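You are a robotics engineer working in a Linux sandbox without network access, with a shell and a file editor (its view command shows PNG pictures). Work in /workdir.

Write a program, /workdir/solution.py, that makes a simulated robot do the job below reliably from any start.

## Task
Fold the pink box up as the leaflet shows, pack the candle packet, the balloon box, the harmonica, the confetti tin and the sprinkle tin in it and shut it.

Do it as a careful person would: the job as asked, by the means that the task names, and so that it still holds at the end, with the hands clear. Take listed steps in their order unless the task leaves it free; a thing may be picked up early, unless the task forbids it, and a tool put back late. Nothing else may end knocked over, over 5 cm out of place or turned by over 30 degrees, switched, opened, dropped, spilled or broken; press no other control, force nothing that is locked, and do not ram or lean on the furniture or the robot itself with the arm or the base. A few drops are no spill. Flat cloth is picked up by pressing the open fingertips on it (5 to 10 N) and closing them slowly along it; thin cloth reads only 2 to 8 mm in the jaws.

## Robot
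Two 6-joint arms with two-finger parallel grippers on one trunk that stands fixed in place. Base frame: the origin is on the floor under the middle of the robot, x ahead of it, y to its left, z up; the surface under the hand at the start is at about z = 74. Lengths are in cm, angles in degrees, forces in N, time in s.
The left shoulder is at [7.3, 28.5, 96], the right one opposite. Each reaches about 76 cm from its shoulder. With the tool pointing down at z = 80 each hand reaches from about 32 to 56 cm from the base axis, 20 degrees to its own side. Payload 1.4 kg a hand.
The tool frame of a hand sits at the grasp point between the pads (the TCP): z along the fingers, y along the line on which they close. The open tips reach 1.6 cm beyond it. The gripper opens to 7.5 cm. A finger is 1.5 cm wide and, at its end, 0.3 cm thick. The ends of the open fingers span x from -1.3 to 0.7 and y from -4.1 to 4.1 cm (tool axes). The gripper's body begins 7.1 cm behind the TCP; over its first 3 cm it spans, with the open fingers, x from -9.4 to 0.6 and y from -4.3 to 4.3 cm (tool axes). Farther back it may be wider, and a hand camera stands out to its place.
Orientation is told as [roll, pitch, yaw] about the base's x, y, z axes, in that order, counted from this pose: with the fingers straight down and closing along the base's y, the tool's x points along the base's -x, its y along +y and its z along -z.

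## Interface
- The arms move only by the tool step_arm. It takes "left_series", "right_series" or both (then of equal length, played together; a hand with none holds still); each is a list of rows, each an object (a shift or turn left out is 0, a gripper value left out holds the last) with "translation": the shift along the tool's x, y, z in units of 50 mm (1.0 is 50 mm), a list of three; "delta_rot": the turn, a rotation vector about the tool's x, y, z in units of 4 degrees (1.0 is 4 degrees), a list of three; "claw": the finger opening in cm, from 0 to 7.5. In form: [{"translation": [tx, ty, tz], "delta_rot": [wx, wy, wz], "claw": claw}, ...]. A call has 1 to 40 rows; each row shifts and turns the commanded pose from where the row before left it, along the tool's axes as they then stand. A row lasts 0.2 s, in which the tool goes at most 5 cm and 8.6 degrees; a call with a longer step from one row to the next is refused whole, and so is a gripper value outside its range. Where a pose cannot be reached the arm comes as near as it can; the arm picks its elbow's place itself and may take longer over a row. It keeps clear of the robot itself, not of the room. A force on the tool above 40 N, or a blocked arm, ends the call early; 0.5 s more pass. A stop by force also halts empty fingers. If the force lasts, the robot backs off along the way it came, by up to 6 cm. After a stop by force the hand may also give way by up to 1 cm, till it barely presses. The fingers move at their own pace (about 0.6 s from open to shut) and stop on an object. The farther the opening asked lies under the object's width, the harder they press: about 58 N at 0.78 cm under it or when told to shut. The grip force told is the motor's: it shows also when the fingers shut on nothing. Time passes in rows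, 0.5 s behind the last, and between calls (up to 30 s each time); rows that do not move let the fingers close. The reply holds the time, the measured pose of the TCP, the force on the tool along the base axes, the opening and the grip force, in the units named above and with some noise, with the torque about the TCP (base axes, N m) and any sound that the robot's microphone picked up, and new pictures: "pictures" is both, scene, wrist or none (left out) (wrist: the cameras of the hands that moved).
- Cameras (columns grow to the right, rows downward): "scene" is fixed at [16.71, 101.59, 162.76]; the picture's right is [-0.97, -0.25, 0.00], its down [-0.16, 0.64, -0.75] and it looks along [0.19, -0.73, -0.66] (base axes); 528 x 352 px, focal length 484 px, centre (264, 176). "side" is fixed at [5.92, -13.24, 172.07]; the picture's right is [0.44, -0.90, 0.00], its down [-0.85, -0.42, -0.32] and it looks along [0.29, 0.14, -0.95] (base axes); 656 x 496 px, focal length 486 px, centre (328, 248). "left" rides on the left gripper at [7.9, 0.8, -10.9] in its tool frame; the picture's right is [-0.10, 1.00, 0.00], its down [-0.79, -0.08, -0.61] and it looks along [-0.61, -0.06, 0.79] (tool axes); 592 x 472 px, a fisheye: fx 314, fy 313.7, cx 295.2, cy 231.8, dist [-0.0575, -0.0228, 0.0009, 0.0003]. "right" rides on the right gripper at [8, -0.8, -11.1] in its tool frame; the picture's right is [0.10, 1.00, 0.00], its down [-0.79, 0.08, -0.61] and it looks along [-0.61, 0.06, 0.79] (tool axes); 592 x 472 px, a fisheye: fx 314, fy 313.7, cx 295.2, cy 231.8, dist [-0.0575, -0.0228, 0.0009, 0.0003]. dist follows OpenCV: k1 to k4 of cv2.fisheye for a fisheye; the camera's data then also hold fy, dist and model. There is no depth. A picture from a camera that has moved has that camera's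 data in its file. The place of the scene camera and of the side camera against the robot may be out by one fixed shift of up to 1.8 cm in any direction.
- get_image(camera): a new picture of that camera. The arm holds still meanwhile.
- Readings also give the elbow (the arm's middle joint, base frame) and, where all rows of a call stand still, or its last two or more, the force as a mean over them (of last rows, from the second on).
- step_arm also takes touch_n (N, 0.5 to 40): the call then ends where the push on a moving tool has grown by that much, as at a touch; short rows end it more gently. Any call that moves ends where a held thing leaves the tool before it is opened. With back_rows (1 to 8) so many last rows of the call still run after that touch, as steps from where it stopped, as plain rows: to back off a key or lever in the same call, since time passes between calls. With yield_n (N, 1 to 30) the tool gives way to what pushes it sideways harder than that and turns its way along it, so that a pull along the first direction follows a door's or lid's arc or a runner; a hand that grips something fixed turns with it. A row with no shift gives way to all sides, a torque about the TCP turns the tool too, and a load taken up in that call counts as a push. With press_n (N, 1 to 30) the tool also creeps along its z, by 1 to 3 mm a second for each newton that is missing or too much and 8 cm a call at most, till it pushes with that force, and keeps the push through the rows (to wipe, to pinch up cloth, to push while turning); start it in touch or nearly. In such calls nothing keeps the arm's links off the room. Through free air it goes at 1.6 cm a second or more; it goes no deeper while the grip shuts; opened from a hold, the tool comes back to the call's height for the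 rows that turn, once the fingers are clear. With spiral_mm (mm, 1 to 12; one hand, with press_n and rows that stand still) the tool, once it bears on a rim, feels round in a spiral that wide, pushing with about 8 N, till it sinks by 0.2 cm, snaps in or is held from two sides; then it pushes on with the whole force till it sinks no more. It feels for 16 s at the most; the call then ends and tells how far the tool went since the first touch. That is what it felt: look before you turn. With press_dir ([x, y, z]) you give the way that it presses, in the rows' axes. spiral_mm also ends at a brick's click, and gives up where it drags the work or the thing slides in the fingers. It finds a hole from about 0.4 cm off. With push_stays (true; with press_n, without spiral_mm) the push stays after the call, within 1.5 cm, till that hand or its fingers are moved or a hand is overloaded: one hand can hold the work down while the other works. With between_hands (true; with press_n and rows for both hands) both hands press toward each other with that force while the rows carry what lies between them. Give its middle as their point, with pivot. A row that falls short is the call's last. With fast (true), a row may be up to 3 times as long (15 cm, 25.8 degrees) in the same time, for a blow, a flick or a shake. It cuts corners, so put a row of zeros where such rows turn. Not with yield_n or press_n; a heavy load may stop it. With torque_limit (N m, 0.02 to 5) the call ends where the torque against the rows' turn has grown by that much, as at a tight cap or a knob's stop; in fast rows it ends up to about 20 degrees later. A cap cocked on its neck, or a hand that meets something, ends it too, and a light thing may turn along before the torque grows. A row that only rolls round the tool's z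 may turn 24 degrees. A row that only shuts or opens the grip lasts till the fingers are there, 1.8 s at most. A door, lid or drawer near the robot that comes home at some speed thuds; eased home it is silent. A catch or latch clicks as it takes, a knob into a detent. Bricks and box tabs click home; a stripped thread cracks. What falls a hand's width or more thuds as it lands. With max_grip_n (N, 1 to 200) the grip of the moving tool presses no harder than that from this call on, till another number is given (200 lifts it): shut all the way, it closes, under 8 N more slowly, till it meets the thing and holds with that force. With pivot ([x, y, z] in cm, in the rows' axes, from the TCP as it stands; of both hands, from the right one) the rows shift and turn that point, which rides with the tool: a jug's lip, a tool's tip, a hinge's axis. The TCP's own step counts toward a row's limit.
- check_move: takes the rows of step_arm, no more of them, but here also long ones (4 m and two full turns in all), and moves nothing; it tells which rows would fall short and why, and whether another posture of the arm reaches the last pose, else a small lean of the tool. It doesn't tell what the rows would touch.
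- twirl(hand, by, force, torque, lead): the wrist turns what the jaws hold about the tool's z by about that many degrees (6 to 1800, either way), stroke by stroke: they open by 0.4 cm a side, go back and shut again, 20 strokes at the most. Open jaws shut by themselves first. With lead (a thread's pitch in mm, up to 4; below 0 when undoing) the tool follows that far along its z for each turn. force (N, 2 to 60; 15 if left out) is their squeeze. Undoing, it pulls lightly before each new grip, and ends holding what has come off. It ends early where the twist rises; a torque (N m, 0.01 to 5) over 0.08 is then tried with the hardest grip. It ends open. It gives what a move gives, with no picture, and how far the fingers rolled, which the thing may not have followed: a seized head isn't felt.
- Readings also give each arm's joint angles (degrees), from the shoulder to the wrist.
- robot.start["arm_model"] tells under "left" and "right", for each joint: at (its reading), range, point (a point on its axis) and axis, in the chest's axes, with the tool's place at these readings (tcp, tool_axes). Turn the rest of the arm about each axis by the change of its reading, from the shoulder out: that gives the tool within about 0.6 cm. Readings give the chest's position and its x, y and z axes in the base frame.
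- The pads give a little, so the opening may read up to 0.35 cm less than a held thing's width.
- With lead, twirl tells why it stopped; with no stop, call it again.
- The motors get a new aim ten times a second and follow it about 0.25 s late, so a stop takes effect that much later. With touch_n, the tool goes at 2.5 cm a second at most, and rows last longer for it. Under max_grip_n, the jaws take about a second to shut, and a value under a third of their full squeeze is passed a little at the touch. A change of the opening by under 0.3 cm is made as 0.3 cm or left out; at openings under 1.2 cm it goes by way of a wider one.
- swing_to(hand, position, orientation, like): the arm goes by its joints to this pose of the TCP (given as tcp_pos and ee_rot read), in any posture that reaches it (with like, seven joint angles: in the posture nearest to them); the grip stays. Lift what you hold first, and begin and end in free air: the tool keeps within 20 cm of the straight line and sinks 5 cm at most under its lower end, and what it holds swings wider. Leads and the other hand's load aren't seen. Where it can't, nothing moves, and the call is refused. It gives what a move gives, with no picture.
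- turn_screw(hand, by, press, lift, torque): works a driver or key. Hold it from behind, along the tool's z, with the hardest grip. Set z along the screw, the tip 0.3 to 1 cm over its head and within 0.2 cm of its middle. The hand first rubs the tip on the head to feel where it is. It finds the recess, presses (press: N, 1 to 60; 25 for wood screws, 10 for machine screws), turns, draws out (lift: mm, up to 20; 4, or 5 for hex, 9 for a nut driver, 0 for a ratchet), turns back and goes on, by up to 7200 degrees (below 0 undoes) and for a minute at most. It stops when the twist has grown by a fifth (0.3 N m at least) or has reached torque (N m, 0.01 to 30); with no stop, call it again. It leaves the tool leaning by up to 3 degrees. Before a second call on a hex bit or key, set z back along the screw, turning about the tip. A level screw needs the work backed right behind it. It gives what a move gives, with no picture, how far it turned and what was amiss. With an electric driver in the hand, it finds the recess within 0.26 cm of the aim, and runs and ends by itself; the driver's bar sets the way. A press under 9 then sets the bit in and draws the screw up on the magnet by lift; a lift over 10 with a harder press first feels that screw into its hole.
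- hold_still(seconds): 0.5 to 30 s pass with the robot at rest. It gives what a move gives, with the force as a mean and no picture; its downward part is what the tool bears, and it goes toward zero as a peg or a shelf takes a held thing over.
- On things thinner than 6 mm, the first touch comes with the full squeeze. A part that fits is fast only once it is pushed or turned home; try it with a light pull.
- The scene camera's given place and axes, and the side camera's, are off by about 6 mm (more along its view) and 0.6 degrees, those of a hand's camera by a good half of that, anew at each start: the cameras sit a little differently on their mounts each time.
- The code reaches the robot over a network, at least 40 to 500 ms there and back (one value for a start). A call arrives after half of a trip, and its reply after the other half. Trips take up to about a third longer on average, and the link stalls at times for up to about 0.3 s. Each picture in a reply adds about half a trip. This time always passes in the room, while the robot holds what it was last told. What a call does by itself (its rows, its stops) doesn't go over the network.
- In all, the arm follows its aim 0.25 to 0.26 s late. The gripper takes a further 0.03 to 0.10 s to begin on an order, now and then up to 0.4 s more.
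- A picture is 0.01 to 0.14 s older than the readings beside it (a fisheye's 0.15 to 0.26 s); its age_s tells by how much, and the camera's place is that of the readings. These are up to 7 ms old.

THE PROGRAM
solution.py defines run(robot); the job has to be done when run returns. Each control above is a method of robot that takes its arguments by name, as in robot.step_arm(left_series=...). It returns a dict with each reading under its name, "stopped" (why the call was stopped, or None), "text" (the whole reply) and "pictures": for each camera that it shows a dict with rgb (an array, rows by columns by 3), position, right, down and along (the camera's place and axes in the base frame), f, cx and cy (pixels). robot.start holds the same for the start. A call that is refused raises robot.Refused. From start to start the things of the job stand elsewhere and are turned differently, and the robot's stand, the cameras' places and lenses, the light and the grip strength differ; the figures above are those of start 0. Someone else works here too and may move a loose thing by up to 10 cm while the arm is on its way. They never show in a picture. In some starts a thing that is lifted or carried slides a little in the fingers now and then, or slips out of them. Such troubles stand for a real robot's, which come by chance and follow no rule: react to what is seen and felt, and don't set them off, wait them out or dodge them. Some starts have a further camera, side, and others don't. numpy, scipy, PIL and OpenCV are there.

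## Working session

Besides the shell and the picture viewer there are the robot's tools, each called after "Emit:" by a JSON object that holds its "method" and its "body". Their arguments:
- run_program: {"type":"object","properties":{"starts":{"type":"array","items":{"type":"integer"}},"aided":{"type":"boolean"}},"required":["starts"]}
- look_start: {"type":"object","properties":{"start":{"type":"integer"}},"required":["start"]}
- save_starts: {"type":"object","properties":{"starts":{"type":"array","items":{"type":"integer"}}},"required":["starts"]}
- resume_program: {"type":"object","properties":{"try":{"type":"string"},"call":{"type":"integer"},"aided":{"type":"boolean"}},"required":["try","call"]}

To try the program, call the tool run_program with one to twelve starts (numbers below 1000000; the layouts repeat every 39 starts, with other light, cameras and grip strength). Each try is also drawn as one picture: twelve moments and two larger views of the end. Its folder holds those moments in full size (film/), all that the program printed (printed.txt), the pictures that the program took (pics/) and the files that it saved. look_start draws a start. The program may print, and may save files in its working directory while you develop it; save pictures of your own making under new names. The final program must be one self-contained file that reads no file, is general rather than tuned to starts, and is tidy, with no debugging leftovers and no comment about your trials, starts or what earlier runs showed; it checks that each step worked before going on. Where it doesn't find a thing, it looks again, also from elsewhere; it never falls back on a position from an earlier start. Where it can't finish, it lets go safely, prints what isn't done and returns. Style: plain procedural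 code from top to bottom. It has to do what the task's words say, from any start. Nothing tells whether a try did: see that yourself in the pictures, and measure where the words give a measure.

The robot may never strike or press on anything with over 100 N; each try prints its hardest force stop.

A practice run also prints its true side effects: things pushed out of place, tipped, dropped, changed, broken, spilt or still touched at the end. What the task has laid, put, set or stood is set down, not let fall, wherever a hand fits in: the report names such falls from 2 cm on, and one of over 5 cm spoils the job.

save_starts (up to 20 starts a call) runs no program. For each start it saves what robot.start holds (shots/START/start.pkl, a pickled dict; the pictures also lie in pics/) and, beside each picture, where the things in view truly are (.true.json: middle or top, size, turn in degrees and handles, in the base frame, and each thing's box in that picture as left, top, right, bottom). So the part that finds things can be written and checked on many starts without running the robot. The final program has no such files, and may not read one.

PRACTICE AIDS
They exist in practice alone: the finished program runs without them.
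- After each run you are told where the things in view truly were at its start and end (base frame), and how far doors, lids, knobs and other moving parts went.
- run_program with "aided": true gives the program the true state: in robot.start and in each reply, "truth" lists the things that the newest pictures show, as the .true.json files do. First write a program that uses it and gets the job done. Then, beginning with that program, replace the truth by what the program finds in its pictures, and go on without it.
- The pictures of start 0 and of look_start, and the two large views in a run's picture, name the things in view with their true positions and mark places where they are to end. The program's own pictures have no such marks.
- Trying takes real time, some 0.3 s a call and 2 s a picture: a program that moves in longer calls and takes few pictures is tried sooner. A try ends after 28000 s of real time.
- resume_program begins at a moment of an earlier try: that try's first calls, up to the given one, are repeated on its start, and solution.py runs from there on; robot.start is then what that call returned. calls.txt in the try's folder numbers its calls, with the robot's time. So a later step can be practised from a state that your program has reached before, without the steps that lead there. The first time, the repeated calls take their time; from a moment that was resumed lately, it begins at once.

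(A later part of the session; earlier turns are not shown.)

```bash
cd /workdir && cat src/4_fold.py
```

```text
# ---------------------------------------------------------------- folding with one hand

WIDTH = {'sideL': 3.9, 'sideR': 3.9, 'wingL': 2.88, 'wingR': 2.88, 'flap': 3., 'hood': 4.38}


def tip(flip, y=0.):
    return np.array([-.2, y * flip, 1.6])


def jaws(K, rise, place, flip, y=0., lean=0.):
    """Pose with the jaws across the crease K and a fingertip at a place of its cross-section.

    The hand stands at the angle rise over the unfolded panel and leans along the crease by lean;
    y picks the fingertip: half the opening, negative for the inner one.
    """
    return K @ at(rx(rise - 90) @ ry(lean) @ rz(90 - 90 * flip) @ DOWN, place, tip(flip, y))


def corner(lean):
    """How much deeper than its middle the lower corner of a leaning fingertip lies."""
    return .85 * sin(abs(lean))


def come(hand, pose, claw, *panels, height=6., or_else=()):
    """Hovers over pose(), which follows the box, looks, and comes down to it."""
    for _ in range(3):
        first = pose()
        hover(hand, first, claw, height)
        look(hand, *panels, or_else=or_else)
        if gap(first, pose())[0] < 2:
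            break
    go(hand, shift(pose(), [0, 0, 1]))
    go(hand, pose(), step=.6)


def pin(K, flip, rise, claw, depth, z=.07, force=0., pull=0., step=.9, rows=1, grip=True, **options):
    """Queues a pose of the left hand in which its inner fingertip presses the card at a depth behind the crease."""
    go('left', jaws(K, rise, [0, -depth, z], flip, -claw / 2), push=K[:3, :3] @ [0, -pull, -force], point=tip(flip, -claw / 2),
       claw=claw if grip else None, step=step, rows=rows, **options)


def pin_force(name):
    """How hard to pin the card; near the shoulder the joints' friction adds much to the force that is read."""
    return np.interp(np.linalg.norm((crease(name)[:3, 3] - shoulder('left'))[:2]), (20, 34), (21, 26))


def prise(name, flip, grip, level):
    """Gets a flat panel's edge off the table: the jaws squeeze it toward the crease and roll."""
    K, claw = crease(name), WIDTH[name] + 2.1
    force, pull = (31, 4) if name == 'flap' else (pin_force(name), 2)
    pin(K, flip, level, claw, 1.3, z=1)
    settle('left')
    pin(K, flip, level, claw, 1.3, step=.5)
    pin(K, flip, level, claw, 1.3, force=force, step=.5, rows=6)
    send()
    pin(K, flip, level, claw - .9, 1., force=force, pull=pull, step=2, grip=False)
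    go('left', push=None, claw=0)
    send(rest=4, max_grip_n=grip)
    rise = 122 if name == 'hood' else 114
    while rise > 100 and ease('left', jaws(K, rise, [0, -1, 0], flip, -claw / 2)) < 0:
        rise -= 2
    pin(K, flip, rise, opening('left'), 1., force=force, pull=pull, step=.4, rows=8, grip=False)
    arm['left']['claw'] = opening('left')
    pin(K, flip, rise, claw, 1., z=1.5, step=1)
    pin(K, flip, 90, 7.5, 2.4, z=2.5, step=2)
    send()
    go('left', rows=1)
    send(max_grip_n=200, rest=0)


def stroke(name, flip, peak, effort):
    """Bends a raised panel further: the inner fingertip pins the card while the outer pad carries the edge round.

    The pad keeps the same spot on the edge all the way, since it would jam in sliding. With effort it presses harder and goes farther.
    """
    K, width, start = crease(name), WIDTH[name], angle(name)
    steep = start > 55 and peak > 115
    over = .9 if steep else width * sin(start)
    lead = .25 if 18 < start and not steep else 0
    depth = 5.2 if steep else min(6.8 - width * cos(start), 4. if 'side' in name or effort else 3. if name == 'hood' else 3.5)
    force = pin_force(name) + 3 * effort

    def touch(a):
        c = over - lead * min(1, (a - start) / 50)
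        _, y, z = polar(width, a) + [0, depth - .3, -.27]
        rise = 90 + atan(z, y) - np.degrees(np.arcsin(min(c / np.hypot(y, z), 1)))
        if a < rise:
            return rise, np.sqrt(max(y * y + z * z - c * c, 0)) - .15
        _, y, z = polar(width - c, a) + [0, depth - .3, 0]
        return 90 + atan(z, y), np.hypot(y, z) - .15

    top = start
    while top < (peak if start > 18 or name == 'hood' else start + min(42, 28 + start) + 9 * effort):
        rise, claw = touch(top + 1)
        if rise > 125 or ease('left', jaws(K, rise, [0, -depth, 0], flip, -claw / 2)) < 0:
            break
        top += 1
    wide = min(7.5, width * cos(start) + depth + .7 + steep)
    pin(K, flip, 88, wide, depth, z=1.5, step=2)
    pin(K, flip, 88, wide, depth, step=.5)
    pin(K, flip, 88, wide, depth, force=force, step=.5, rows=6)
    send()
    if steep:
        pin(K, flip, touch(start)[0], wide, depth, force=force)
    else:
        pin(K, flip, 88, depth - .45 + width * cos(start), depth, force=force, pull=3, step=.5, rows=2)
    for a in np.linspace(start, top, max(3, int((top - start) / 15)) + 1)[1:]:
        load = np.interp(a, (90, 135), (force, 17)) if peak > 115 else force
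        pin(K, flip, *touch(a), depth, force=load, pull=np.interp(a, (100, 160), (5 if 'wing' in name else 4, 0)),
            most_sag=15.5 if 'wing' in name else 12.5)
    if top > 150:
        claw = touch(180)[1]
        for rise, z in ((90, .2), (87, .1), (86.5, .05)):
            go('left', jaws(K, rise, [0, -depth, z], flip, -claw / 2), push=[0, 0, -20], point=tip(flip), claw=claw, step=.9, rows=2)
    for a in np.arange(top, 95, -22)[1:]:
        pin(K, flip, *touch(a), depth, force=load)
    pin(K, flip, touch(min(top, 110))[0], 7.5, depth, force=load, rows=4)
    pin(K, flip, 90, 7.5, depth, z=1.5, step=1)
    pin(K, flip, 90, 7.5, depth, z=2.5, step=2)
    send()


def bending_ease(name, flip):
    upright, *tilted = (ease('left', jaws(crease(name), rise, [0, y, z], flip))
                        for rise, y, z in ((88, 1.4, 2.5), (106, -1, 0), (120, -1, 0)))
    return min(upright, tilted[0]) + max(tilted[1], 0) / 5


def best_flip(name):
    return max((1, -1), key=lambda flip: bending_ease(name, flip))


def bend(name, peak, goal, place=None, slack=3.):
    """Bends a panel of the flat blank up, stroke by stroke, till it rests at the angle goal; the box is kept near place."""
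    if place:
        bring(*place)
    flip, grips = best_flip(name), cycle({'flap': (24, 28, 20), 'hood': (19, 23, 16)}.get(name, (17, 21, 14)))
    levels, starts = cycle((86.5, 86.5, 83, 89.5)), []
    peaks = cycle(peak + np.array([2, 5, 8, 11]) if name == 'flap' else [peak])

    def ready():
        return jaws(crease(name), 90, [0, -2.4, 2.5], flip, -3.75)

    def done():
        if gap(arm['left']['aim'], ready())[0] > 3.5:
            come('left', ready, 7.5, height=4)
            send()
        look('left', name)
        return angle(name) >= goal

    def action():
        if place and np.linalg.norm(world['box'][:2, 3] - place[:2]) > slack:
            bring(*place)
        elif angle(name) < 4:
            prise(name, flip, next(grips), next(levels))
        else:
            in_vain = sum(abs(angle(name) - start) < 2.5 for start in starts if start < 40)
            starts.append(angle(name))
            stroke(name, flip, next(peaks) if angle(name) > 33 else min(peak, 114), min(in_vain, 2))

    insist(f'folding the {name}', done, action, tries=24)
    lift_off('left', 5)


def carry(name, box):
    """Slides the box to another place, holding it by a raised side; near the shoulder the hand may have to end more upright."""
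    rise = min(90, angle(name) + 33)
    claw = min(5.6, 3.9 * sin(max(rise - angle(name), 0)) + 2.6)
    deep = .7 + claw * cos(rise) / sin(rise) / 1.5
    there = box @ inv(world['box']) @ crease(name)

    def grip(flip, off=0., out=deep):
        return jaws(crease(name), rise, polar(out, rise, off), flip)

    def laid(flip, more, off=0., out=deep):
        return jaws(there, rise + more, polar(out, rise + more, off), flip)

    flip, more = choose('left', lambda flip, more: [grip(flip), laid(flip, more)], (0, (90 - rise) / 2))
    come('left', lambda: grip(flip, claw / 2 - .9, 4.5), claw, height=3)
    go('left', grip(flip, claw / 2 - .9), step=1.2)
    go('left', grip(flip, .3), claw=1.6, step=.4)
    go('left', grip(flip), claw=0)
    wait('left', 2)
    send()
    if not .03 < opening('left') < 1:
        raise Trouble('the side is not between the fingers')
    go('left', laid(flip, more), push=[0, 0, -1], step=2, rows=3)
    wait('left', 2)
    go('left', laid(flip, more, claw / 2 - .9, deep + .2), claw=claw, step=1, rows=3)
    go('left', above('left', laid(flip, more, claw / 2 - .9, 5), 2.5))
    send()
    world['box'] = box
    look('left', name)


def drag_box(by):
    """Slides the box along by its floor."""
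    plan = plan_drag(None, put(world['box'], [-3, 0, THICK]), 1.1 * by, ['left'])
    if plan is None:
        raise Trouble('there is no way to slide the box')
    drag(*plan, 15)
    world['box'] = shift(world['box'], by)
    look('left')


def bring(x, y, yaw=0, within=2.):
    """Puts the box at a place unless it is there already; it is turned only when it has a raised side to be held by."""
    box, name, miss = frame(rz(yaw), [x, y, TABLE]), 'sideL' if angle('sideL') > 45 else 'sideR', np.zeros(3)

    def done():
        distance, turned = gap(box, world['box'])
        return distance < within and (turned < 3 * within or angle(name) <= 45)

    def action():
        side, aim = crease(name)[:3, 3], shift(box, -miss)
        at_hand = angle(name) > 45 and side[0] > 24 and np.linalg.norm((side - shoulder('left'))[:2]) < 48
        if at_hand or gap(box, world['box'])[0] < within:
            carry(name, aim)
            miss[:] = np.clip(world['box'] - aim, -2.5, 2.5)[:3, 3]
        else:
            drag_box((box - world['box'])[:3, 3])

    insist('moving the box', done, action, tries=5)


def sweep_ear(end):
    """Swings a front ear in: one fingertip pins the floor near its corner and the other goes round it."""
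    sx, name = (-1 if end == 'L' else 1), 'front ear' + end

    def pose(heading, claw, flip, z=0.):
        out = np.array([sx * cos(heading), -sin(heading), 0])
        K = world['box'] @ frame(np.c_[np.cross(out, [0, 0, 1]), out, [0, 0, 1]], [sx * 7.45, -4.33, .2 + z])
        return jaws(K, 94, [0, 0, 0], flip, -claw / 2)

    flip, _ = choose('left', lambda flip, _: [pose(heading, 4, flip) for heading in (38, 100)], (0,))
    come('left', lambda: pose(38, 7.5, flip), 7.5)
    go('left', push=[0, 0, -25], point=tip(flip, -3.75), step=.5, rows=3)
    send()
    for heading, claw in ((48, 6.), (65, 5.), (85, 3.5), (100, 2.), (100, .8)):
        go('left', pose(heading, claw, flip), push=[0, 0, -25], point=tip(flip, -claw / 2), claw=claw, step=.5)
    send()
    go('left', pose(100, 6, flip), push=[0, 0, -25], point=tip(flip, -3), claw=6, step=.9, rows=3)
    go('left', pose(100, 6, flip, 1), step=1)
    go('left', pose(100, 6, flip, 7))
    send()
    look('left', name)


# ---------------------------------------------------------------- the front wall, with both hands

FALLEN = [{'front': front, 'top': 50, 'inner': inner, 'sideL': 55, 'sideR': 55, 'front earL': 61, 'front earR': 61}
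          for front, inner in ((30, 0), (48, 0), (48, 20))]
SPRUNG = {'front': 51, 'top': 42, 'inner': 52, 'sideL': 65, 'sideR': 65, 'front earL': 75, 'front earR': 75}
FRONT_FLIP, FRONT_LEAN = -1, 30


def swing(hand, K, pose, point, goal, force, skew, stride=18):
    """Pushes a panel round its crease; pose(a) puts the finger on it at angle a, and the push grows while the panel lags."""
    def spoke(T):
        return put(inv(K) @ T, point)[1:]

    grid = np.arange(goal - 160, goal + 40, 5.)
    table = np.degrees(np.unwrap([np.arctan2(*spoke(pose(a))[::-1]) for a in grid]))

    def reached():
        return float(np.interp((atan(*spoke(where(hand))[::-1]) - table[20] + 180) % 360 - 180 + table[20], table, grid))

    now, push = reached(), force / 2
    for k in range(28):
        aim = min(goal, now + (stride if k else stride / 2))
        direction = polar(-push * np.tan(np.radians(skew(now))), np.interp((now + aim) / 2, grid, table), -push)
        go(hand, pose(aim), push=K[:3, :3] @ direction, point=point, step=.6, rows=4)
        send(may_stall=True)
        now = reached()
        if now > goal - 4:
            break
        lag = 1.5 * np.radians(aim - now) * np.hypot(*spoke(where(hand)))
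        push = float(np.clip(push + (0 if k else force / 2) + np.clip(lag, -.7, 1.3), 0, 14))
    return now


def anchor():
    """The left hand pins the back of the floor, leaning away from the right one."""
    def pose():
        return jaws(world['box'] @ frame(rz(180), [1, 3.5, THICK]), 128, [0, 0, .15], -1, 0, 5)

    come('left', pose, 0, or_else=[SPRUNG, *FALLEN] if angle('front') > 12 else [])
    go('left', push=[0, 0, -22], step=.5, rows=3)
    send()


def front_jaws(rise, y, z, claw, side=1):
    """Pose of the right hand with its outer (side 1) or inner fingertip at a place before the front crease."""
    return jaws(crease('front'), rise, np.r_[0, y, z] + polar(corner(FRONT_LEAN), rise), FRONT_FLIP, side * claw / 2, FRONT_LEAN)


def front_step(rise, y, z, pull=0., lift=0., claw=7.5, side=1, **options):
    go('right', front_jaws(rise, y, z, claw, side), push=crease('front')[:3, :3] @ [0, -pull, lift],
       point=tip(FRONT_FLIP, side * claw / 2), claw=claw, step=.6, **options)


def crease_front():
    """The right hand takes the hood and pulls the front wall up by it, so that a finger finds room under the wall."""
    def pose(a, out=0.):
        rise = a + np.interp(a, (0, 75), (52, 22))
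        return jaws(crease('front'), rise, polar(WALL, a) + polar(1.1 + corner(FRONT_LEAN) + out, rise), FRONT_FLIP, 0, FRONT_LEAN)

    come('right', lambda: pose(angle('front'), 3.8), 4.5, height=2)
    go('right', pose(angle('front')), claw=2.6, step=.9)
    settle('right')
    go('right', claw=0)
    wait('right', 3)
    send()
    if not .03 < opening('right') < 1:
        raise Trouble('the hood is not between the fingers')
    peak = swing('right', crease('front'), pose, (0, 0, 1.6), 75, 4, lambda a: 0)
    for a in (55, 35):
        go('right', pose(a), step=.6)
    go('right', claw=5, step=1, rows=3)
    go('right', pose(35, 4.5), claw=7.5)
    world['angles'].update(front=.5 * (peak - 15), top=45)
    if peak < 60:
        raise Trouble('the front wall has not come up')


def hold_front():
    """The right hand's outer finger holds the front wall upright while the inner one pins the floor."""
    come('right', lambda: front_jaws(66, 5, 1.5, 7.5), 7.5, height=5)
    extra = np.zeros(6)
    for rise, y, z, pull, lift, claw in ((66, 4.2, .7, 0, 0, 7.5), (70, 2.3, .7, 0, 0, 7.5), (82, 1.9, 1.1, 3, 1.5, 7.5),
                                         (90, 1., 1.3, 5, 1, 6.4), (91, .05, 1., 6, 0, 5.4), (91, .05, .3, 6, 0, 5.4)):
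        front_step(rise, y, z, pull, lift, claw, more=extra)
        send()
        extra = extra + .6 * lack('right')
    front_step(91, -5.35, .13, 6, -17, 5.4, -1, more=extra, rows=4)
    front_step(91, -5.35, .13, 0, -17, 5.4, -1, rows=2)
    send()
    world['angles'].update({'front': 87, 'sideL': 53, 'sideR': 54, 'front earL': 105, 'front earR': 105})


def stand_near_side(beyond):
    """Stands the near side upright, so that its ear slips under the wall top."""
    def pose(y, z=2.7):
        return jaws(crease('sideL', 4.2), 90, [0, y, z], 1, 0, 45)

    come('left', lambda: pose(1.8), 4.6, height=5, or_else=[{'front': 48, 'front earL': 61, 'front earR': 61}])
    if angle('front') < 70:
        raise Trouble('the front wall has slipped off the finger')
    settle('left')
    go('left', pose(-beyond), claw=3.6, step=.4, push=crease('sideL')[:3, :3] @ [0, -2, 0])
    wait('left', 2)
    go('left', pose(.6, 3), claw=4, step=.6)
    go('left', pose(1., 7))
    send()
    world['angles'].update({'sideL': 75, 'front earL': 95})


def stand_far_side():
    """Stands the far side upright likewise, with one fingertip on the floor."""
    def pose(claw, z=.13):
        return jaws(crease('sideR', -4.2), 92, [0, -4.2, z + corner(32)], -1, -claw / 2, -32)

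    def press(claw, pull=0., **options):
        go('left', pose(claw), push=crease('sideR')[:3, :3] @ [0, -pull, -22], point=tip(-1, -claw / 2), claw=claw, **options)

    come('left', lambda: pose(7.5, 1), 7.5, 'sideL')
    settle('left')
    go('left', pose(7.5), step=.5)
    press(7.5, step=.5, rows=4)
    press(4.3, 3, step=.4)
    send()
    press(7.5, 3, step=.8, rows=3)
    lift_off('left')
    world['angles'].update({'sideR': 78, 'front earR': 94})
    look('left', 'sideR')


def stand_sides():
    for beyond in (1.5, 1.9, 2.3):
        if angle('sideL') < 74.5:
            stand_near_side(beyond)
        stand_far_side()
        if min(angle('sideL'), angle('sideR')) >= 74.5:
            return


def roll_hood():
    """The left fingertip rolls the inner wall over the ears, till the right hand's inner finger can take it."""
    K = crease('front') @ frame(p=[-5.8, -.15, 4.1])

    def pose(a, rise=None, by=(0, 0, 0)):
        place = polar(np.interp(a, (130, 170), (3.3, 2.9)), a) + by
        return jaws(K, rise or np.interp(a, (130, 180, 265), (152, 148, 144)), place, -1, 0, -3) @ frame(rz(12))

    go('left', pose(110, 152, [0, -5, 4]), claw=0, joint=True)
    go('left', pose(118, 152, [0, 0, 1.3]), step=1.5)
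    settle('left')
    go('left', pose(125, 152), step=.5)
    send()
    if swing('left', K, pose, tip(-1), 222, 5, lambda a: max(10, 165 - a), stride=16) < 213:
        raise Trouble('the inner wall has not rolled over')


def squeeze_front():
    """The right hand takes the inner wall over from the left one and closes it on the front wall."""
    go('left', push=None, more=-.45 * arm['left']['sag'], rows=3)
    send()
    for claw in (5.4, 3.2):
        front_step(90, .1, .7, claw=claw, rows=4)
        send()
    go('left', step=1, rows=2)
    go('left', shift(arm['left']['aim'], [0, 0, 4]))
    send()
    pinch_front()


def pinch_front():
    for claw in (2.4, 1.7, 1.2, .9):
        front_step(90, .1, .7, claw=claw, rows=2)
    send()
    go('right', claw=0)
    wait('right', 3)
    send(max_grip_n=45)
    if not .7 < opening('right') < 1.1:
        raise Trouble('the doubled wall is not between the fingers')
    world['angles'].update({**LOCKED, 'top': 72, 'inner': 106})
    world['box'] = world['box'] @ frame(p=[0, put(inv(world['box']) @ where('right'), [0, 0, 1.6])[1] + 6.32, 0])


def regrip_front():
    """Takes hold of a front wall that stands doubled, with its tabs beside their slots."""
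    aside('left')
    come('right', lambda: front_jaws(90, 1., .9, 3.6), 3.6)
    front_step(90, .1, .7, claw=3.2, rows=3)
    pinch_front()
    hover('left', ridge_finger(1.5), 0, height=4)


def ridge_finger(z):
    return jaws(crease('front', -6.5), 150, [0, -.3, WALL + .55 + z], -1, 0, -5)


def catch_tabs():
    """The left fingertip bears on the wall top while the right hand eases its grip, so that the tabs drop into their slots."""
    go('left', ridge_finger(1.5))
    go('left', ridge_finger(1))
    settle('left')
    go('left', ridge_finger(0), step=.3)
    go('left', push=[0, 0, -13], rows=6)
    send(may_stall=True)
    go('right', push=[0, 0, -20], rows=5)
    for grip in (45, 24, 14, 9, 6):
        go('right', push=None, claw=0, rows=2)
        send(max_grip_n=grip)
    go('right', rows=3)
    go('right', claw=1.7, step=1, rows=3)
    go('right', claw=7.5, step=1, rows=5)
    wait('right', 2)
    send(max_grip_n=200)
    lift_off('right', 5.2)
    go('right', shift(arm['right']['aim'], world['box'][:3, :3] @ [0, -9, .5]))
    send()
    lift_off('left', 4)
    send()
    aside('right')


def press_home():
    """Presses the top of the front wall till the tabs click into their slots."""
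    def pose(flip, z=0.):
        return jaws(crease('front') @ frame(rz(90), [0, -.45, WALL + .1]), 90, [0, 0, z], flip)

    flip, _ = choose('left', lambda flip, _: [pose(flip)], (0,))
    come('left', lambda: pose(flip, 1.4), 0, or_else=[SPRUNG])
    if angle('inner') < 80:
        raise Trouble('the tabs have not caught')
    settle('left')
    go('left', pose(flip), step=.3)
    for force in (10, 20, 30):
        go('left', push=[0, 0, -force], rows=4)
    send()
    lift_off('left')
    if 'click' in world['heard']:
        world['angles'].update(LOCKED)
    look('left', or_else=[SPRUNG])
    world['locked'] = 'click' in world['heard'] and angle('inner') > 80


def lock_front():
    """Rolls the front wall over the ears and locks it, going on from wherever an earlier attempt has left it."""
    if angle('inner') < 80:
        world['heard'] = ''
        anchor()
        if angle('front') < 25:
            crease_front()
        hold_front()
        go('left', step=1, rows=2)
        go('left', shift(arm['left']['aim'], world['box'][:3, :3] @ [0, 5, 7]))
        stand_sides()
        roll_hood()
        squeeze_front()
        catch_tabs()
    elif 'click' not in world['heard']:
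        regrip_front()
        catch_tabs()
    press_home()


# ---------------------------------------------------------------- the back wall and the lid

def side_grip(flip, out=0.):
    return jaws(crease('sideR', 1.7 + out), 90, [0, 0, 3.1 + out], flip, 0, 45 if flip < 0 else 37)


def hold_side(flip):
    """The right hand takes the far side near the front and holds the box down; with flip 1 it is clear of the lid's way."""
    come('right', lambda: side_grip(flip, 1.5), 3., height=4)
    settle('right')
    go('right', side_grip(flip), step=.6)
    go('right', claw=0)
    wait('right', 3)
    send()
    if not .03 < opening('right') < 1:
        raise Trouble('the side is not between the fingers')
    go('right', push=[0, 0, -10], rows=3)
    send()


def free_side(flip):
    go('right', rows=3)
    go('right', claw=2.5)
    wait('right', 2)
    go('right', side_grip(flip, 1.8), step=1)
    go('right', shift(side_grip(flip, 3), -5 * world['box'][:3, 1]))
    send()


def tuck_ear(end):
    """Folds a back ear flat against its side, so that it springs back no further than square."""
    sx, name = (-1 if end == 'L' else 1), 'back ear' + end
    start = angle(name) - 38

    def pose(a, flip, lean, z=2.3):
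        return jaws(world['box'] @ frame(rz(90), [sx * (9.65 - 2.9 * sin(a)), 6.33 + 2.9 * cos(a), z]), 90, [0, 0, 0], flip, 0, lean)

    leans = (0, 15, -15) if end == 'L' else (0, 15, 25, 35)
    way = choose('left', lambda *way: [pose(start, *way, 9), pose(start, *way), pose(90, *way), pose(155, *way)], leans)
    come('left', lambda: pose(start, *way), 0)
    settle('left')
    axes = world['box'][:3, :3]
    for a in np.linspace(start, 150, 9)[1:]:
        go('left', pose(a, *way), step=1., push=axes @ [-sx * cos(a), -sin(a), 0])
    go('left', pose(157, *way), push=axes @ [sx * 2.5, 0, 0], rows=2)
    send()
    go('left', pose(140, *way), rows=2)
    go('left', pose(140, *way, 9))
    go('left', claw=7.5, rows=3)
    wait('left', 2)
    world['angles'][name] = 90
    look('left', name)


def lid_pose(total):
    """The lid's pose when it has turned by so much in all: the back wall stands up first."""
    back = min(total, 88)
    return world['box'] @ folded({'back': back, 'lid': total - back})['lid']


def lid_turn():
    return angle('back') + angle('lid')


def lift_lid():
    """Raises back wall and lid by a wing, far enough for a finger to get under them."""
    def pose(total, flip, z=1.1):
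        return jaws(lid_pose(total) @ frame(rz(90), [-9.22, 17.5, 0]), 90, [0, 0, z], flip, 0, 35)

    flip, _ = choose('left', lambda flip, _: [pose(total, flip) for total in (0, 30, 56)], (0,))
    come('left', lambda: pose(lid_turn(), flip), 3)
    settle('left')
    go('left', claw=0)
    wait('left', 4)
    send(max_grip_n=20)
    for total in np.linspace(lid_turn(), 56, 11)[1:]:
        go('left', pose(total, flip), step=1.5, push=lid_pose(total)[:3, 2] * 1.5)
    for total in (49, 42, 35):
        go('left', pose(total, flip), step=1.5)
    go('left', claw=3)
    wait('left', 2)
    go('left', pose(35, flip, 7))
    send(max_grip_n=200)
    world['angles'].update(back=12)
    look('left', 'back')


def lid_finger(total, flip, lean, off=0.):
    """Pose of the left hand with its fingertips on the outside of the lid, near the flap."""
    rise, inward = np.interp(total, (30, 170), (55, 63)), np.interp(total, (100, 140), (2.3, 3))
    place = put(inv(world['box']) @ lid_pose(total), [0, 23, 0]) - polar(inward, max(total, rise + 23), -.3 - off)
    return jaws(world['box'], rise, place, flip, 0, lean)


def push_lid(goal, last):
    """Puts a finger behind the lid and pushes it round to goal. Returns the flip and lean, which serve up to last."""
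    way = choose('left', lambda *way: [lid_finger(total, *way) for total in (lid_turn(), goal, last)], (0, 15, -15, 30, -30))
    come('left', lambda: lid_finger(lid_turn(), *way, 2.5), 0)
    go('left', lid_finger(lid_turn(), *way, 1), step=1.5)
    for total in np.linspace(lid_turn(), goal, int((goal - lid_turn()) / 10) + 2)[1:]:
        go('left', lid_finger(total, *way), push=lid_pose(total)[:3, 2] * 2, step=1.2)
    send()
    return way


def stand_lid():
    """Creases the back wall and the lid, and lets them spring back to where they rest."""
    way = push_lid(115, 115)
    for total in (110, 90, 70, 55):
        go('left', lid_finger(total, *way), step=1.5)
    go('left', lid_finger(55, *way, 3))
    lift_off('left')
    go('left', claw=7.5, rows=3)
    world['angles'].update(back=42, lid=7)
    look('left', 'back')


def horn(rise, flip, depth=.8, by=(0, 0, 0)):
    """Pose and opening of the right hand with its inner finger hooked over the front wall like a shoehorn."""
    claw = (.8 * cos(rise) + .93) / sin(rise) + .2
    return jaws(world['box'] @ frame(rz(180), [0, -5.85, 4.18]), rise, polar(-depth, rise) + by, flip, -claw / 2), claw


def hook_front():
    flip, _ = choose('right', lambda flip, _: [horn(38, flip)[0], horn(68, flip)[0]], (0,))
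    come('right', lambda: horn(38, flip, by=(0, 3, 1.5))[0], horn(38, flip)[1], height=3)
    go('right', horn(38, flip, by=(0, .7, .4))[0], step=1)
    settle('right')
    go('right', horn(38, flip, by=(0, -.3, .3))[0], step=.4)
    send()
    world['box'] = shift(world['box'], .15 * world['box'][:3, 1])
    go('right', horn(38, flip)[0], rows=3)
    send()
    return flip


def shut_lid():
    """The left hand lowers the lid while the right one guides the flap in behind the front wall."""
    def lower(total, down, back=.3, rows=3):
        go('left', shift(lid_finger(total, *way), back * world['box'][:3, 1]), push=[0, 0, -down], step=.8, rows=rows)
        send()

    def guide(rise):
        pose, claw = horn(rise, flip)
        go('right', pose, push=2 * world['box'][:3, 1], point=(0, 0, -2), claw=claw, step=.5, rows=3)
        send()

    def stuck():
        return (where('left') - arm['left']['aim'])[2, 3]

    def reached():
        return 170 + (lid_finger(170, *way) - where('left'))[2, 3] / .163

    hold_side(1)
    way = push_lid(142, 175)
    free_side(1)
    lower(150, 1, 0)
    world['angles'].update(back=86, lid=64)
    flip = hook_front()
    lower(156, 1, 0)
    for rise in (48, 58, 68):
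        guide(rise)
    for total in (158, 163, 168, 172, 174, 176, 178, 180):
        lower(total, 2.5)
        if stuck() > (.7 if total < 165 else 2):
            guide(77)
            lower(total + 2, 2.5)
        elif total == 168:
            guide(68)
        if reached() > 170.5 or stuck() > 2.6:
            break
    last = 180 if reached() > 168 else int(reached()) + 6
    lower(max(last - 6, reached() + 1), 2)
    go('right', horn(60, flip, depth=-.7)[0], claw=2.2, step=.5, rows=4)
    go('right', horn(60, flip, depth=-4)[0])
    send()
    if last == 180:
        lower(180, 3)
        lower(180, 7)
    for total in (180, 177, 172, 165, 155, 135, 115, 95):
        if total <= last:
            lower(total, 0, rows=2)
    go('left', lid_finger(95, *way, 3))
    lift_off('left')
    go('right', claw=7.5)
    lift_off('right', 5)
    world['angles'].update(back=50, lid=45)
    aside('left')


def lid_is_shut():
    """Whether the box has the outline of a shut one, and none of the coloured things shows."""
    states = [{'back': back, 'lid': lid, 'flap': flap}
              for back, lid, flap in ((87, 95, 84), (85, 78, 60), (83, 55, 55), (60, 50, 55), (45, 25, 55))]
    showing = set(find_things(review('right', or_else=states), eye('right'))) - {'harmonica'}
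    if lid_turn() < 173 or showing:
        world['angles']['lid'] = min(angle('lid'), 80)
        look('right', 'back', 'lid')
        return False
    return True
```

```bash
cd /workdir && cat src/1_arm.py
```

```text
"""Folds the pink mailer box from its flat blank, packs five party things into it and shuts it.

Lengths are in cm, angles in degrees, forces in N; poses are 4 x 4 matrices.
The box's frame lies under the middle of its floor, with x along the front wall and y toward the lid.
"""
from contextlib import suppress
from itertools import cycle, product

import cv2
import numpy as np
from scipy.ndimage import map_coordinates
from scipy.optimize import least_squares
from scipy.spatial.transform import Rotation

HANDS = ('left', 'right')
SIGN = {'left': -1, 'right': 1}
TABLE = 74.0

robot = None
arm = {hand: {'base': np.zeros(3)} for hand in HANDS}      # calibration, aim and queued rows of each arm
world = {'angles': {}, 'things': {}, 'shots': [], 'tried': []}     # the latest reply and all that has been seen


class Trouble(Exception):
    """A move or a look went wrong; the step may be tried again."""


class Unfinished(Exception):
    """A step could not be done."""


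# ---------------------------------------------------------------- geometry

def sin(a):
    return np.sin(np.radians(a))


def cos(a):
    return np.cos(np.radians(a))


def atan(y, x):
    return np.degrees(np.arctan2(y, x))


def rx(a):
    return np.array([[1, 0, 0], [0, cos(a), -sin(a)], [0, sin(a), cos(a)]])


def ry(a):
    return np.array([[cos(a), 0, sin(a)], [0, 1, 0], [-sin(a), 0, cos(a)]])


def rz(a):
    return np.array([[cos(a), -sin(a), 0], [sin(a), cos(a), 0], [0, 0, 1]])


def turn(vector):
    return cv2.Rodrigues(np.radians(np.array(vector, float)))[0]


def rotvec(R):
    return np.degrees(Rotation.from_matrix(R).as_rotvec())


def frame(R=np.eye(3), p=(0, 0, 0)):
    T = np.eye(4)
    T[:3, :3], T[:3, 3] = R, p
    return T


def inv(T):
    return frame(T[:3, :3].T, -T[:3, :3].T @ T[:3, 3])


def put(T, points):
    return np.asarray(points, float) @ T[:3, :3].T + T[:3, 3]


def shift(T, by):
    return frame(T[:3, :3], T[:3, 3] + by)


def at(R, place, point=(0, 0, 1.6)):
    """The pose with axes R that has its own point (the fingertips) at a place."""
    return frame(R, np.asarray(place, float) - R @ np.asarray(point, float))


def gap(A, B):
    return np.linalg.norm(A[:3, 3] - B[:3, 3]), np.linalg.norm(rotvec(A[:3, :3].T @ B[:3, :3]))


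def blend(A, B, s, about=(0, 0, 1.6)):
    R = A[:3, :3] @ turn(s * rotvec(A[:3, :3].T @ B[:3, :3]))
    return at(R, (1 - s) * put(A, about) + s * put(B, about), about)


def yaw_of(T):
    return atan(T[1, 0], T[0, 0])


# ---------------------------------------------------------------- the arms

DOWN = np.diag([-1., 1., -1.])
FLANGE = np.array([[0, 0, 1.], [0, 1, 0], [-1, 0, 0]])
LIMITS = np.array([[-148, 173], [-88, 118], [2, 175], [-88, 88], [2, 178], [-118, 118.]])
STIFFNESS = np.radians([80, 80, 80, 10, 10, 10.])       # N m per degree
PLAY = np.array([.25, .75, .45, .38, .4, .4])           # how far friction lets a joint trail
BACKLASH = np.array([-.15, -.05, 0, 0, -.05, -.05])

# Forearm, wrist and hand as balls (x, y, z, radius); the last two are the fingers.
BALLS = [np.array([(x, 0, 5 + x / 24, 4.) for x in np.linspace(2, 24.5, 7)]),
         np.array([(7.4, 0, 5, 4.3), (3.5, 0, 3, 3.8), (7.4, 0, 0, 4.2)]),
         np.array([(-4.4, 0, -13, 3.5), (-4.4, 0, -10, 3.5),
                   *[(x, y, -8.5, 2.2) for x in (-7.5, -4.4, -1.3) for y in (-3, 3)],
                   (8, 0, -11.5, 2.5), (4, 0, -12, 1.5), (-2, 0, -4.5, 2.5), (-.7, 0, -1.5, 1.3)])]
RADII = np.concatenate([b[:, 3] for b in BALLS])


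def other(hand):
    return HANDS[hand == 'left']


def shoulder(hand):
    return np.array([6., -30. * SIGN[hand], 96.]) + arm[hand]['base']


def bearing(hand, place):
    return atan(place[1] - shoulder(hand)[1], place[0] - shoulder(hand)[0])


def links(hand, q):
    """Frames of forearm, wrist and tool, and a point on and the axis of each joint."""
    g = SIGN[hand]
    A = rz(g * q[0])
    B = A @ ry(q[1])
    C = B @ ry(q[2] - 90)
    D = C @ ry(q[3])
    E = D @ rz(-g * (q[4] - 90))
    F = E @ rx(g * q[5])
    p2 = shoulder(hand) + A @ [2, 0, 0]
    p3 = p2 + B @ [0, 0, 26.4]
    p4 = p3 + C @ [24.5, 0, 6.]
    p5 = p4 + D @ [7.4, 0, 0]
    frames = [frame(C, p3), frame(D, p4), frame(F @ FLANGE, p5 + F @ [16.63, 0, -4.4])]
    axes = np.array([[0, 0, g], A[:, 1], A[:, 1], A[:, 1], -g * D[:, 2], g * E[:, 0]])
    return frames, np.array([shoulder(hand), p2, p3, p4, p5, p5]), axes


def pose_of(hand, q):
    return links(hand, q)[0][2]


def pose_told(hand, q):
    """The pose that the robot tells, and is to be told, for joint readings."""
    return shift(pose_of(hand, q), -arm[hand]['base'])


def joints_told(hand, T):
    return joints_of(hand, shift(T, arm[hand]['base']))


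def joints_of(hand, T):
    """Joint angles for a tool pose, or None where it is too far."""
    g = SIGN[hand]
    F = T[:3, :3] @ FLANGE.T
    wrist = T[:3, 3] - F @ [16.63, 0, -4.4] - shoulder(hand)
    swing = atan(wrist[1], wrist[0])
    G = rz(-swing) @ F
    side = np.degrees(np.arcsin(np.clip(G[1, 0], -1, 1)))
    pitch = (atan(-G[2, 0], G[0, 0]) + 100) % 360 - 100
    X = (ry(pitch) @ rz(side)).T @ G
    u = np.hypot(wrist[0], wrist[1]) - 2 - 7.4 * cos(pitch)
    v = wrist[2] + 7.4 * sin(pitch)
    upper, fore = 26.4, np.hypot(24.5, 6)
    c = (u * u + v * v - upper ** 2 - fore ** 2) / (2 * upper * fore)
    if abs(c) > 1:
        return None
    elbow = np.degrees(np.arccos(c))
    q2 = atan(u, v) - atan(fore * sin(elbow), upper + fore * c)
    q3 = elbow + atan(6, 24.5)
    return np.array([g * swing, q2, q3, pitch - q2 - q3 + 90, 90 - g * side, g * atan(X[2, 1], X[1, 1])])


def margin(q):
    return -99 if q is None else float(np.min(np.minimum(q - LIMITS[:, 0], LIMITS[:, 1] - q)))


def balls(hand, q):
    return np.concatenate([put(T, b[:, :3]) for T, b in zip(links(hand, q)[0], BALLS)])


def clearance(hand, q):
    """Room between an arm and the other one."""
    A, B = balls(hand, q), balls(other(hand), joints_of(other(hand), arm[other(hand)]['aim']))
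    return float((np.linalg.norm(A[:, None] - B[None], axis=2) - RADII[:, None] - RADII).min())


def trunk_room(hand, q):
    """Room between a hand and the plate that the arms stand on; the camera may pass over its edge."""
    x, _, z = (balls(hand, q - arm[hand]['offset']) - arm[hand]['base']).T
    x[-4:-2] += np.clip(2 * (z[-4:-2] - 86), 0, 6)
    return (x - RADII)[7:].min() - 17


def ease(hand, T):
    """How comfortably a hand takes a pose: below 0 it cannot, from 15 on it is at ease."""
    q = joints_of(hand, T)
    if q is None:
        return -99
    table_room = (balls(hand, q)[:-2, 2] - RADII[:-2]).min() - TABLE - .3
    return min(15, margin(q), q[2] - 25, 3 * clearance(hand, q), 6 * trunk_room(hand, q), 10 * table_room)


def choose(hand, poses, leans=(0, 15, 30, 38, -15, -30)):
    """The flip and lean of the hand at which all of poses(flip, lean) are easiest."""
    ways = [(flip, lean) for flip in (1, -1) for lean in leans]
    return max(ways, key=lambda way: min(ease(hand, T) for T in poses(*way)) - abs(way[1]) / 10)


def tool(heading, lean=0, tilt=0, spin=0):
    return rz(heading) @ ry(-lean) @ rx(tilt) @ rz(spin) @ DOWN


def read_joints(hand):
    now = world['now']
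    roll, pitch, yaw = now[hand + '_ee_rot']
    q = joints_told(hand, frame(rz(yaw) @ ry(pitch) @ rx(roll) @ DOWN, now[hand + '_tcp_pos']))
    coarse = np.delete(np.array(now[hand + '_joint angles'], float), 2)
    return q if q is not None and np.abs(q - coarse).max() < .5 else coarse


def true_joints(hand):
    return read_joints(hand) + arm[hand]['offset'] + BACKLASH * arm[hand]['way']


def where(hand):
    return pose_of(hand, true_joints(hand))


def opening(hand):
    return world['now'][hand + '_grip_width']


def friction(q):
    return np.array([.25, .42 + .45 * max(0, sin(q[1])), .45, .38, .4, .4])


def sag(hand, q, force, point):
    """The joints' deflection while a point of the tool exerts a force."""
    frames, points, axes = links(hand, q)
    return (axes * np.cross(put(frames[2], point) - points, force)).sum(1) / 100 / STIFFNESS


# ---------------------------------------------------------------- moving

def row_between(A, B):
    D = inv(A) @ B
    return {'translation': (D[:3, 3] / 5).tolist(), 'delta_rot': (rotvec(D[:3, :3]) / 4).tolist()}


def rows_between(A, B, least=1):
    distance, angle = gap(A, B)
    count = max(least, int(max(distance / 4.9, angle / 8.4)) + 1)
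    way = [blend(A, B, s, (0, 0, 0)) for s in np.linspace(0, 1, count + 1)]
    return [row_between(a, b) for a, b in zip(way, way[1:])]


def row_pose(row):
    return frame(turn(4 * np.array(row['delta_rot'])), 5 * np.array(row['translation']))


def still():
    return {'translation': [0., 0., 0.], 'delta_rot': [0., 0., 0.]}


def rest_here(hand):
    """Takes the place where the arm stands as its command."""
    arm[hand].update(command=pose_told(hand, read_joints(hand)), aim=where(hand), sag=np.zeros(6), lead=np.zeros(6), rows=[])


def sync(hand):
    """Gives the arm a command that is known exactly."""
    q = read_joints(hand)
    T = pose_told(hand, q)
    rest_here(hand)
    try:
        world['now'] = robot.swing_to(hand=hand, position=T[:3, 3].tolist(), like=np.insert(q, 2, 0).tolist(),
                                      orientation=Rotation.from_matrix(T[:3, :3] @ DOWN).as_euler('xyz', degrees=True).tolist())
    except robot.Refused:
        pass


def go(hand, T=None, push=(0, 0, 0), point=(0, 0, 1.6), claw=None, step=3., rows=1, joint=False, more=0, most_sag=12.5):
    """Queues rows that take a hand to T, where a point of it exerts the force push (None: the same as before).

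    The joints are soft, so the command leads each one by its friction and by its sag under that force.
    In steps under 2 cm the fingers move along with the rows, else they start at once.
    """
    a = arm[hand]
    A = a['aim']
    T = A if T is None else T
    qa, qb = joints_of(hand, A), joints_of(hand, T)
    if margin(qb) < 0 or qa is None:
        raise Trouble(f'the {hand} hand cannot reach its aim')
    sag0, claw0, last = a['sag'], a['claw'], qa + a['sag']
    sag1 = more + (sag0 if push is None else sag(hand, qb, np.asarray(push, float), point))
    sag1 = sag1 / max(1, np.abs(sag1).max() / most_sag)
    while trunk_room(hand, qb + sag1) < min(1.5, trunk_room(hand, qb) - .1):
        sag1 = .93 * sag1

    def between(s):
        return pose_of(hand, qa + (qb - qa) * s) if joint else blend(A, T, s)

    fine = [between(s) for s in np.linspace(0, 1, 9)]
    longest = max(max(d / step, t / 5.5) for d, t in map(gap, fine, fine[1:]))
    count = max(rows, int(np.ceil(8 * longest)), int(np.ceil(np.abs(sag1 - sag0).max() / 2.5)))
    shares = [i / count for i in range(1, count + 1)]
    if step >= 2 and count >= 3:
        shares[-1:] = [1 - .4 / count, 1 - .1 / count, 1]
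    for s in shares:
        q = joints_of(hand, between(s))
        if margin(q) < 0:
            raise Trouble(f'the {hand} hand cannot pass on its way')
        q = q + sag0 + (sag1 - sag0) * s
        a['lead'] = np.clip(a['lead'] + 6 * (q - last), -PLAY, PLAY)
        command = pose_told(hand, q - a['offset'] + a['lead'] / PLAY * (friction(q) - BACKLASH))
        a['rows'] += rows_between(a['command'], command)
        a['command'], last = command, q
        if claw is not None:
            a['rows'][-1]['claw'] = a['claw'] = float(np.clip(claw if step >= 2 else claw0 + (claw - claw0) * s, 0, 7.5))
    a.update(aim=T, sag=sag1, way=a['lead'] / PLAY)


def wait(hand, rows=1):
    arm[hand]['rows'] += [still() for _ in range(rows)]


def command_before(hand, rows):
    """The command as it stands while the last rows are not yet played."""
    command = arm[hand]['command']
    for row in rows[::-1]:
        command = command @ inv(row_pose(row))
    return command


def rejoin(hand, done, left):
    """Rows that lead back into a series which ended early."""
    rows = rows_between(pose_told(hand, read_joints(hand)), command_before(hand, left), 4)
    claws = [row['claw'] for row in done if 'claw' in row]
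    if claws:
        rows[-1]['claw'] = claws[-1]
    return rows + left


def send(rest=1, may_stall=False, **options):
    """Plays the queued rows of both hands. After a stall that is allowed for, the way back to the command is queued."""
    queue = {hand: arm[hand]['rows'] for hand in HANDS if arm[hand]['rows']}
    for hand in queue:
        arm[hand]['rows'] = []
    for _ in range(12):
        if not queue:
            return
        count = max(map(len, queue.values())) + rest
        queue = {hand: rows + [still()] * (count - len(rows)) for hand, rows in queue.items()}
        try:
            world['now'] = robot.step_arm(**{hand + '_series': rows[:40] for hand, rows in queue.items()}, **options)
        except robot.Refused as why:
            for hand in queue:
                arm[hand]['rows'] = queue[hand]
            raise Trouble(f'a move was refused: {why}')
        world['heard'] += str(world['now'].get('heard') or '')
        why = world['now']['stopped'] or next((str(v) for k, v in world['now'].items() if 'out of reach' in k), None)
        if not why:
            queue, rest = {hand: rows[40:] for hand, rows in queue.items() if count > 40}, 0
        elif 'left the tool' in why and not world.get('carrying'):
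            done = int(why.split()[3])
            for hand in HANDS:
                if hand in queue or np.abs(arm[hand]['sag']).max() > .3:
                    queue[hand] = rejoin(hand, queue.get(hand, [])[:done], queue.get(hand, [])[done:])
                else:
                    rest_here(hand)
        elif 'blocked' in why and may_stall:
            for hand in sorted(HANDS, key=lambda hand: hand in queue):
                send()
                arm[hand]['rows'] = rejoin(hand, [], [])
            return
        else:
            break
    for hand in HANDS:
        if world['now']['stopped']:
            rest_here(hand)
        elif hand in queue:
            sync(hand)
    raise Trouble(why)


def settle(hand):
    """Corrects each joint by its reading till the free fingertips are where they were sent."""
    send()
    a = arm[hand]
    for _ in range(3):
        if np.linalg.norm(put(where(hand), [0, 0, 1.6]) - put(a['aim'], [0, 0, 1.6])) < .15:
            return
        q, error, command = read_joints(hand), lack(hand), joints_told(hand, a['command'])
        if command is None:
            return
        large = np.abs(error) > [.08, .12, .12, .25, .25, .3]
        way = np.where(large, np.sign(error), a['way'])
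        better = np.where((command - q) * error > 0, command + error, q + error + way * friction(q))
        T = pose_told(hand, np.where(large, better, command))
        a.update(rows=rows_between(a['command'], T), command=T, way=way, lead=way * PLAY)
        send()


def lack(hand):
    return joints_of(hand, arm[hand]['aim']) - true_joints(hand)


def above(hand, T, rise):
    """T raised, leaning outward as far as the reach needs."""
    heading, place = bearing(hand, T[:3, 3]), put(T, [0, 0, 1.6]) + [0, 0, rise]
    for lean in range(0, 60, 3):
        U = at(rz(heading) @ ry(-lean) @ rz(-heading) @ T[:3, :3], place)
        q = joints_of(hand, U)
        if margin(q) > 3 and q[2] > 35:
            return U
    return shift(T, [0, 0, rise])


def lift_off(hand, rise=8):
    """Unloads a hand and raises it."""
    go(hand, step=1, rows=2)
    go(hand, above(hand, arm[hand]['aim'], rise))


def route(hand, T, claw=None):
    """Goes to T by the joints, bending the way round the other arm if need be."""
    qa, qb = joints_of(hand, arm[hand]['aim']), joints_of(hand, T)
    if qa is None or margin(qb) < 0:
        raise Trouble(f'the {hand} hand cannot reach its aim')
    ways = []
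    for aside_by in (0, 5, 10, 15):
        for outward in (0, 7, 14):
            bulge = np.array([-aside_by, outward, -1.3 * outward, .3 * outward, 0, 0])
            way = [qa + (qb - qa) * s + bulge * min(1, 3 * s, 3 - 3 * s) for s in np.linspace(0, 1, 10)]
            room = min(min(2.5, clearance(hand, q), trunk_room(hand, q), margin(q), q[2] - 20) for q in way[1:-1])
            ways.append((room - (aside_by + outward) / 100, way[3::3] if bulge.any() else way[-1:]))
    for q in max(ways, key=lambda way: way[0])[1]:
        go(hand, pose_of(hand, q), claw=claw, joint=True)


def hover(hand, T, claw=None, height=6.):
    """Brings a hand over the pose T, passing high enough over the box."""
    A = arm[hand]['aim']
    card = card_points()
    for level in np.arange(max(TABLE + 9, T[2, 3] + height), TABLE + 26, 3.):
        start, end = above(hand, A, level - A[2, 3]) if level > A[2, 3] + .5 else A, above(hand, T, level - T[2, 3])
        qa, qb = joints_of(hand, start), joints_of(hand, end)
        if qa is None or qb is None or min(room_over(card, hand, qa + (qb - qa) * s) for s in np.linspace(.1, .9, 9)) > .5:
            break
    if start is not A:
        go(hand, start)
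    route(hand, end, claw)
    if level > T[2, 3] + height + 3:
        go(hand, above(hand, T, height))
    send()


def room_over(points, hand, q):
    """Room between a hand, its open fingers included, and some points."""
    tips = put(pose_of(hand, q), [(0, y, z) for y in (-4, 0, 4) for z in (.6, -2)])
    centres, radii = np.r_[balls(hand, q)[7:], tips], np.r_[RADII[7:], np.ones(6)]
    return float((np.linalg.norm(centres[:, None] - points[None], axis=2) - radii[:, None]).min())


def aside(hand):
    """Takes a hand out of the other one's way."""
    place = np.array([32, -38 * SIGN[hand], TABLE + 18])
    hover(hand, frame(tool(bearing(hand, place)), place), height=0)


def recover():
    """After a move that went wrong: sets down what is carried, lets go and takes both hands away."""
    def drop_rows():
        for hand in HANDS:
            if arm[hand]['rows']:
                arm[hand].update(command=command_before(hand, arm[hand]['rows']), aim=where(hand), rows=[])

    def slacken(hand):
        command = arm[hand]['command']
        rest_here(hand)
        if gap(command, arm[hand]['command'])[0] > 1.5:
            arm[hand]['rows'] = rows_between(command, arm[hand]['command'], 4)
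            send()
        else:
            arm[hand]['command'] = command

    def set_down(hand):
        if hand == carrying and opening(hand) > 1.5:
            go(hand, shift(where(hand), [0, 0, TABLE + .8 - put(where(hand), [0, 0, 1.6])[2]]), step=.8)
            send(touch_n=12)

    def let_go(hand):
        if arm[hand]['aim'][2, 3] < TABLE + 12:
            upright = hand != carrying and abs(arm[hand]['aim'][2, 1]) < .35
            go(hand, claw=7.5 if upright else min(7.5, opening(hand) + 1.5))
            wait(hand, 4)
            go(hand, above(hand, arm[hand]['aim'], 8), step=1.5)
            send(max_grip_n=200)

    carrying = world.pop('carrying', None)
    for move, hand in product((slacken, set_down, let_go, sync, aside), HANDS):
        drop_rows()
        with suppress(Trouble):
            move(hand)
    drop_rows()


def insist(what, done, action, tries=4):
    """Repeats an action till a look shows that it has worked."""
    for attempt in range(tries + 1):
        try:
            if done():
                return
            if attempt < tries:
                action()
        except Trouble as why:
            print(f'{what}: {why}')
            recover()
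    raise Unfinished(what)
```

```bash
cd /workdir && cat src/6_main.py; for s in 507 508; do echo == $s; cat runs/145_start$s/printed.txt | cut -c1-250; done; ls runs/145_start507
```

```text
# ---------------------------------------------------------------- the job

LEFT_SPOT, MIDDLE_SPOT = 27., 14.


def prepare():
    begin()
    find_blank()
    aside('right')
    survey('left')
    survey('right')
    scan_table(THINGS, 5)
    world['room'] = table_room()
    world['near'], world['far'] = table_edges()


def spot(wish, inward=8., outward=12.):
    """The x nearest to a wish at which the box's middle keeps so far from the table's edge and from the leaflet."""
    return float(max(min(wish, world['far'] - outward), world['near'] + inward))


def raise_sides():
    def ease_of(name):
        return bending_ease(name, best_flip(name))

    if max(ease_of('sideL'), ease_of('sideR')) < 17.9:
        bring(spot(41, 13, 15), LEFT_SPOT - 3, within=3)
    first = 'sideL' if ease_of('sideL') + 2 > ease_of('sideR') else 'sideR'
    bend(first, 110, 53, (*world['box'][:2, 3], yaw_of(world['box'])), slack=6)
    if first == 'sideL':
        bend('sideR', 110, 53, (spot(40, 8, 15), LEFT_SPOT))
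    else:
        bend('sideL', 110, 53, (spot(42, 11.5), LEFT_SPOT - 3))


def fold_front_ears():
    for end, x in (('L', spot(40, 10.5)), ('R', spot(40, 10.5, 16))):
        bring(x, LEFT_SPOT)
        insist('folding a front ear', lambda: angle('front ear' + end) > 55, lambda: sweep_ear(end), tries=6)


def crease_hood():
    bend('hood', 114, 45, (spot(40), LEFT_SPOT))


def close_front():
    def action():
        if angle('front') > 12:
            review('left', or_else=[SPRUNG, *FALLEN])
        bring(*place)
        lock_front()

    place = spot(40, 6.5), MIDDLE_SPOT
    bring(*place)
    world['places'].append(world['box'])
    survey('left', VIEWS[1:4])
    survey('right')
    insist('locking the front wall', lambda: world.get('locked'), action)


def take_box():
    """Puts the box where both hands reach it, and holds it down with the right one."""
    bring(spot(40), min(12, 52 - spot(40)), within=1.6)
    aside('left')
    hold_side(-1)


def fold_back_ears():
    def action():
        take_box()
        for end in 'RRRLLL':
            if angle('back ear' + end) <= 85:
                tuck_ear(end)
        free_side(-1)
        aside('right')

    insist('folding the back ears', lambda: min(angle('back earL'), angle('back earR')) > 85, action)


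def crease_lid():
    bend('flap', 104, 53, (spot(40, 7, 13), MIDDLE_SPOT))
    bend('wingR', 160, 87, (spot(39.5, 8, 14), MIDDLE_SPOT))
    bend('wingL', 160, 87, (spot(42, 11.5, 11.5), MIDDLE_SPOT))


def raise_back():
    def action():
        review('left', 'back')
        take_box()
        if lid_turn() < 25:
            lift_lid()
        stand_lid()
        free_side(-1)

    insist('raising the back wall', lambda: angle('back') > 33, action)


def place_box():
    aside('right')
    bring(spot(40), 2.5, 10)
    aside('left')


def pack_all():
    def all_inside():
        note_things(review('right'), 'right')
        return all(on_floor(T[:3, 3]) for T in world['things'].values())

    def action():
        for name in THINGS:
            pack(name)

    insist('packing the things', all_inside, action)


def shut():
    def action():
        if gap(world['box'], frame(rz(10), [spot(40), 2.5, TABLE]))[0] > 3.5:
            place_box()
        shut_lid()

    insist('shutting the lid', lid_is_shut, action, tries=5)
    for hand in HANDS:
        aside(hand)


STEPS = [prepare, clear_way, raise_sides, fold_front_ears, crease_hood, close_front, fold_back_ears, crease_lid,
         raise_back, place_box, pack_all, shut]


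def run(the_robot):
    global robot
    robot = the_robot
    try:
        for step in STEPS:
            step()
    except (Trouble, Unfinished) as why:
        recover()
        print(f'Not done: {why}')
== 507
locking the front wall: stopped in row 5 (right hand): the arm was blocked; the commanded pose is now the measured one
locking the front wall: the hood is not between the fingers
locking the front wall: the hood is not between the fingers
locking the front wall: the hood is not between the fingers
Not done: locking the front wall
== 508
locking the front wall: stopped in row 4 (right hand): the arm was blocked; the commanded pose is now the measured one
locking the front wall: the hood is not between the fingers
locking the front wall: the hood is not between the fingers
locking the front wall: the hood is not between the fingers
Not done: locking the front wall
calls.txt
film
film.png
pics
printed.txt
solution.py
```

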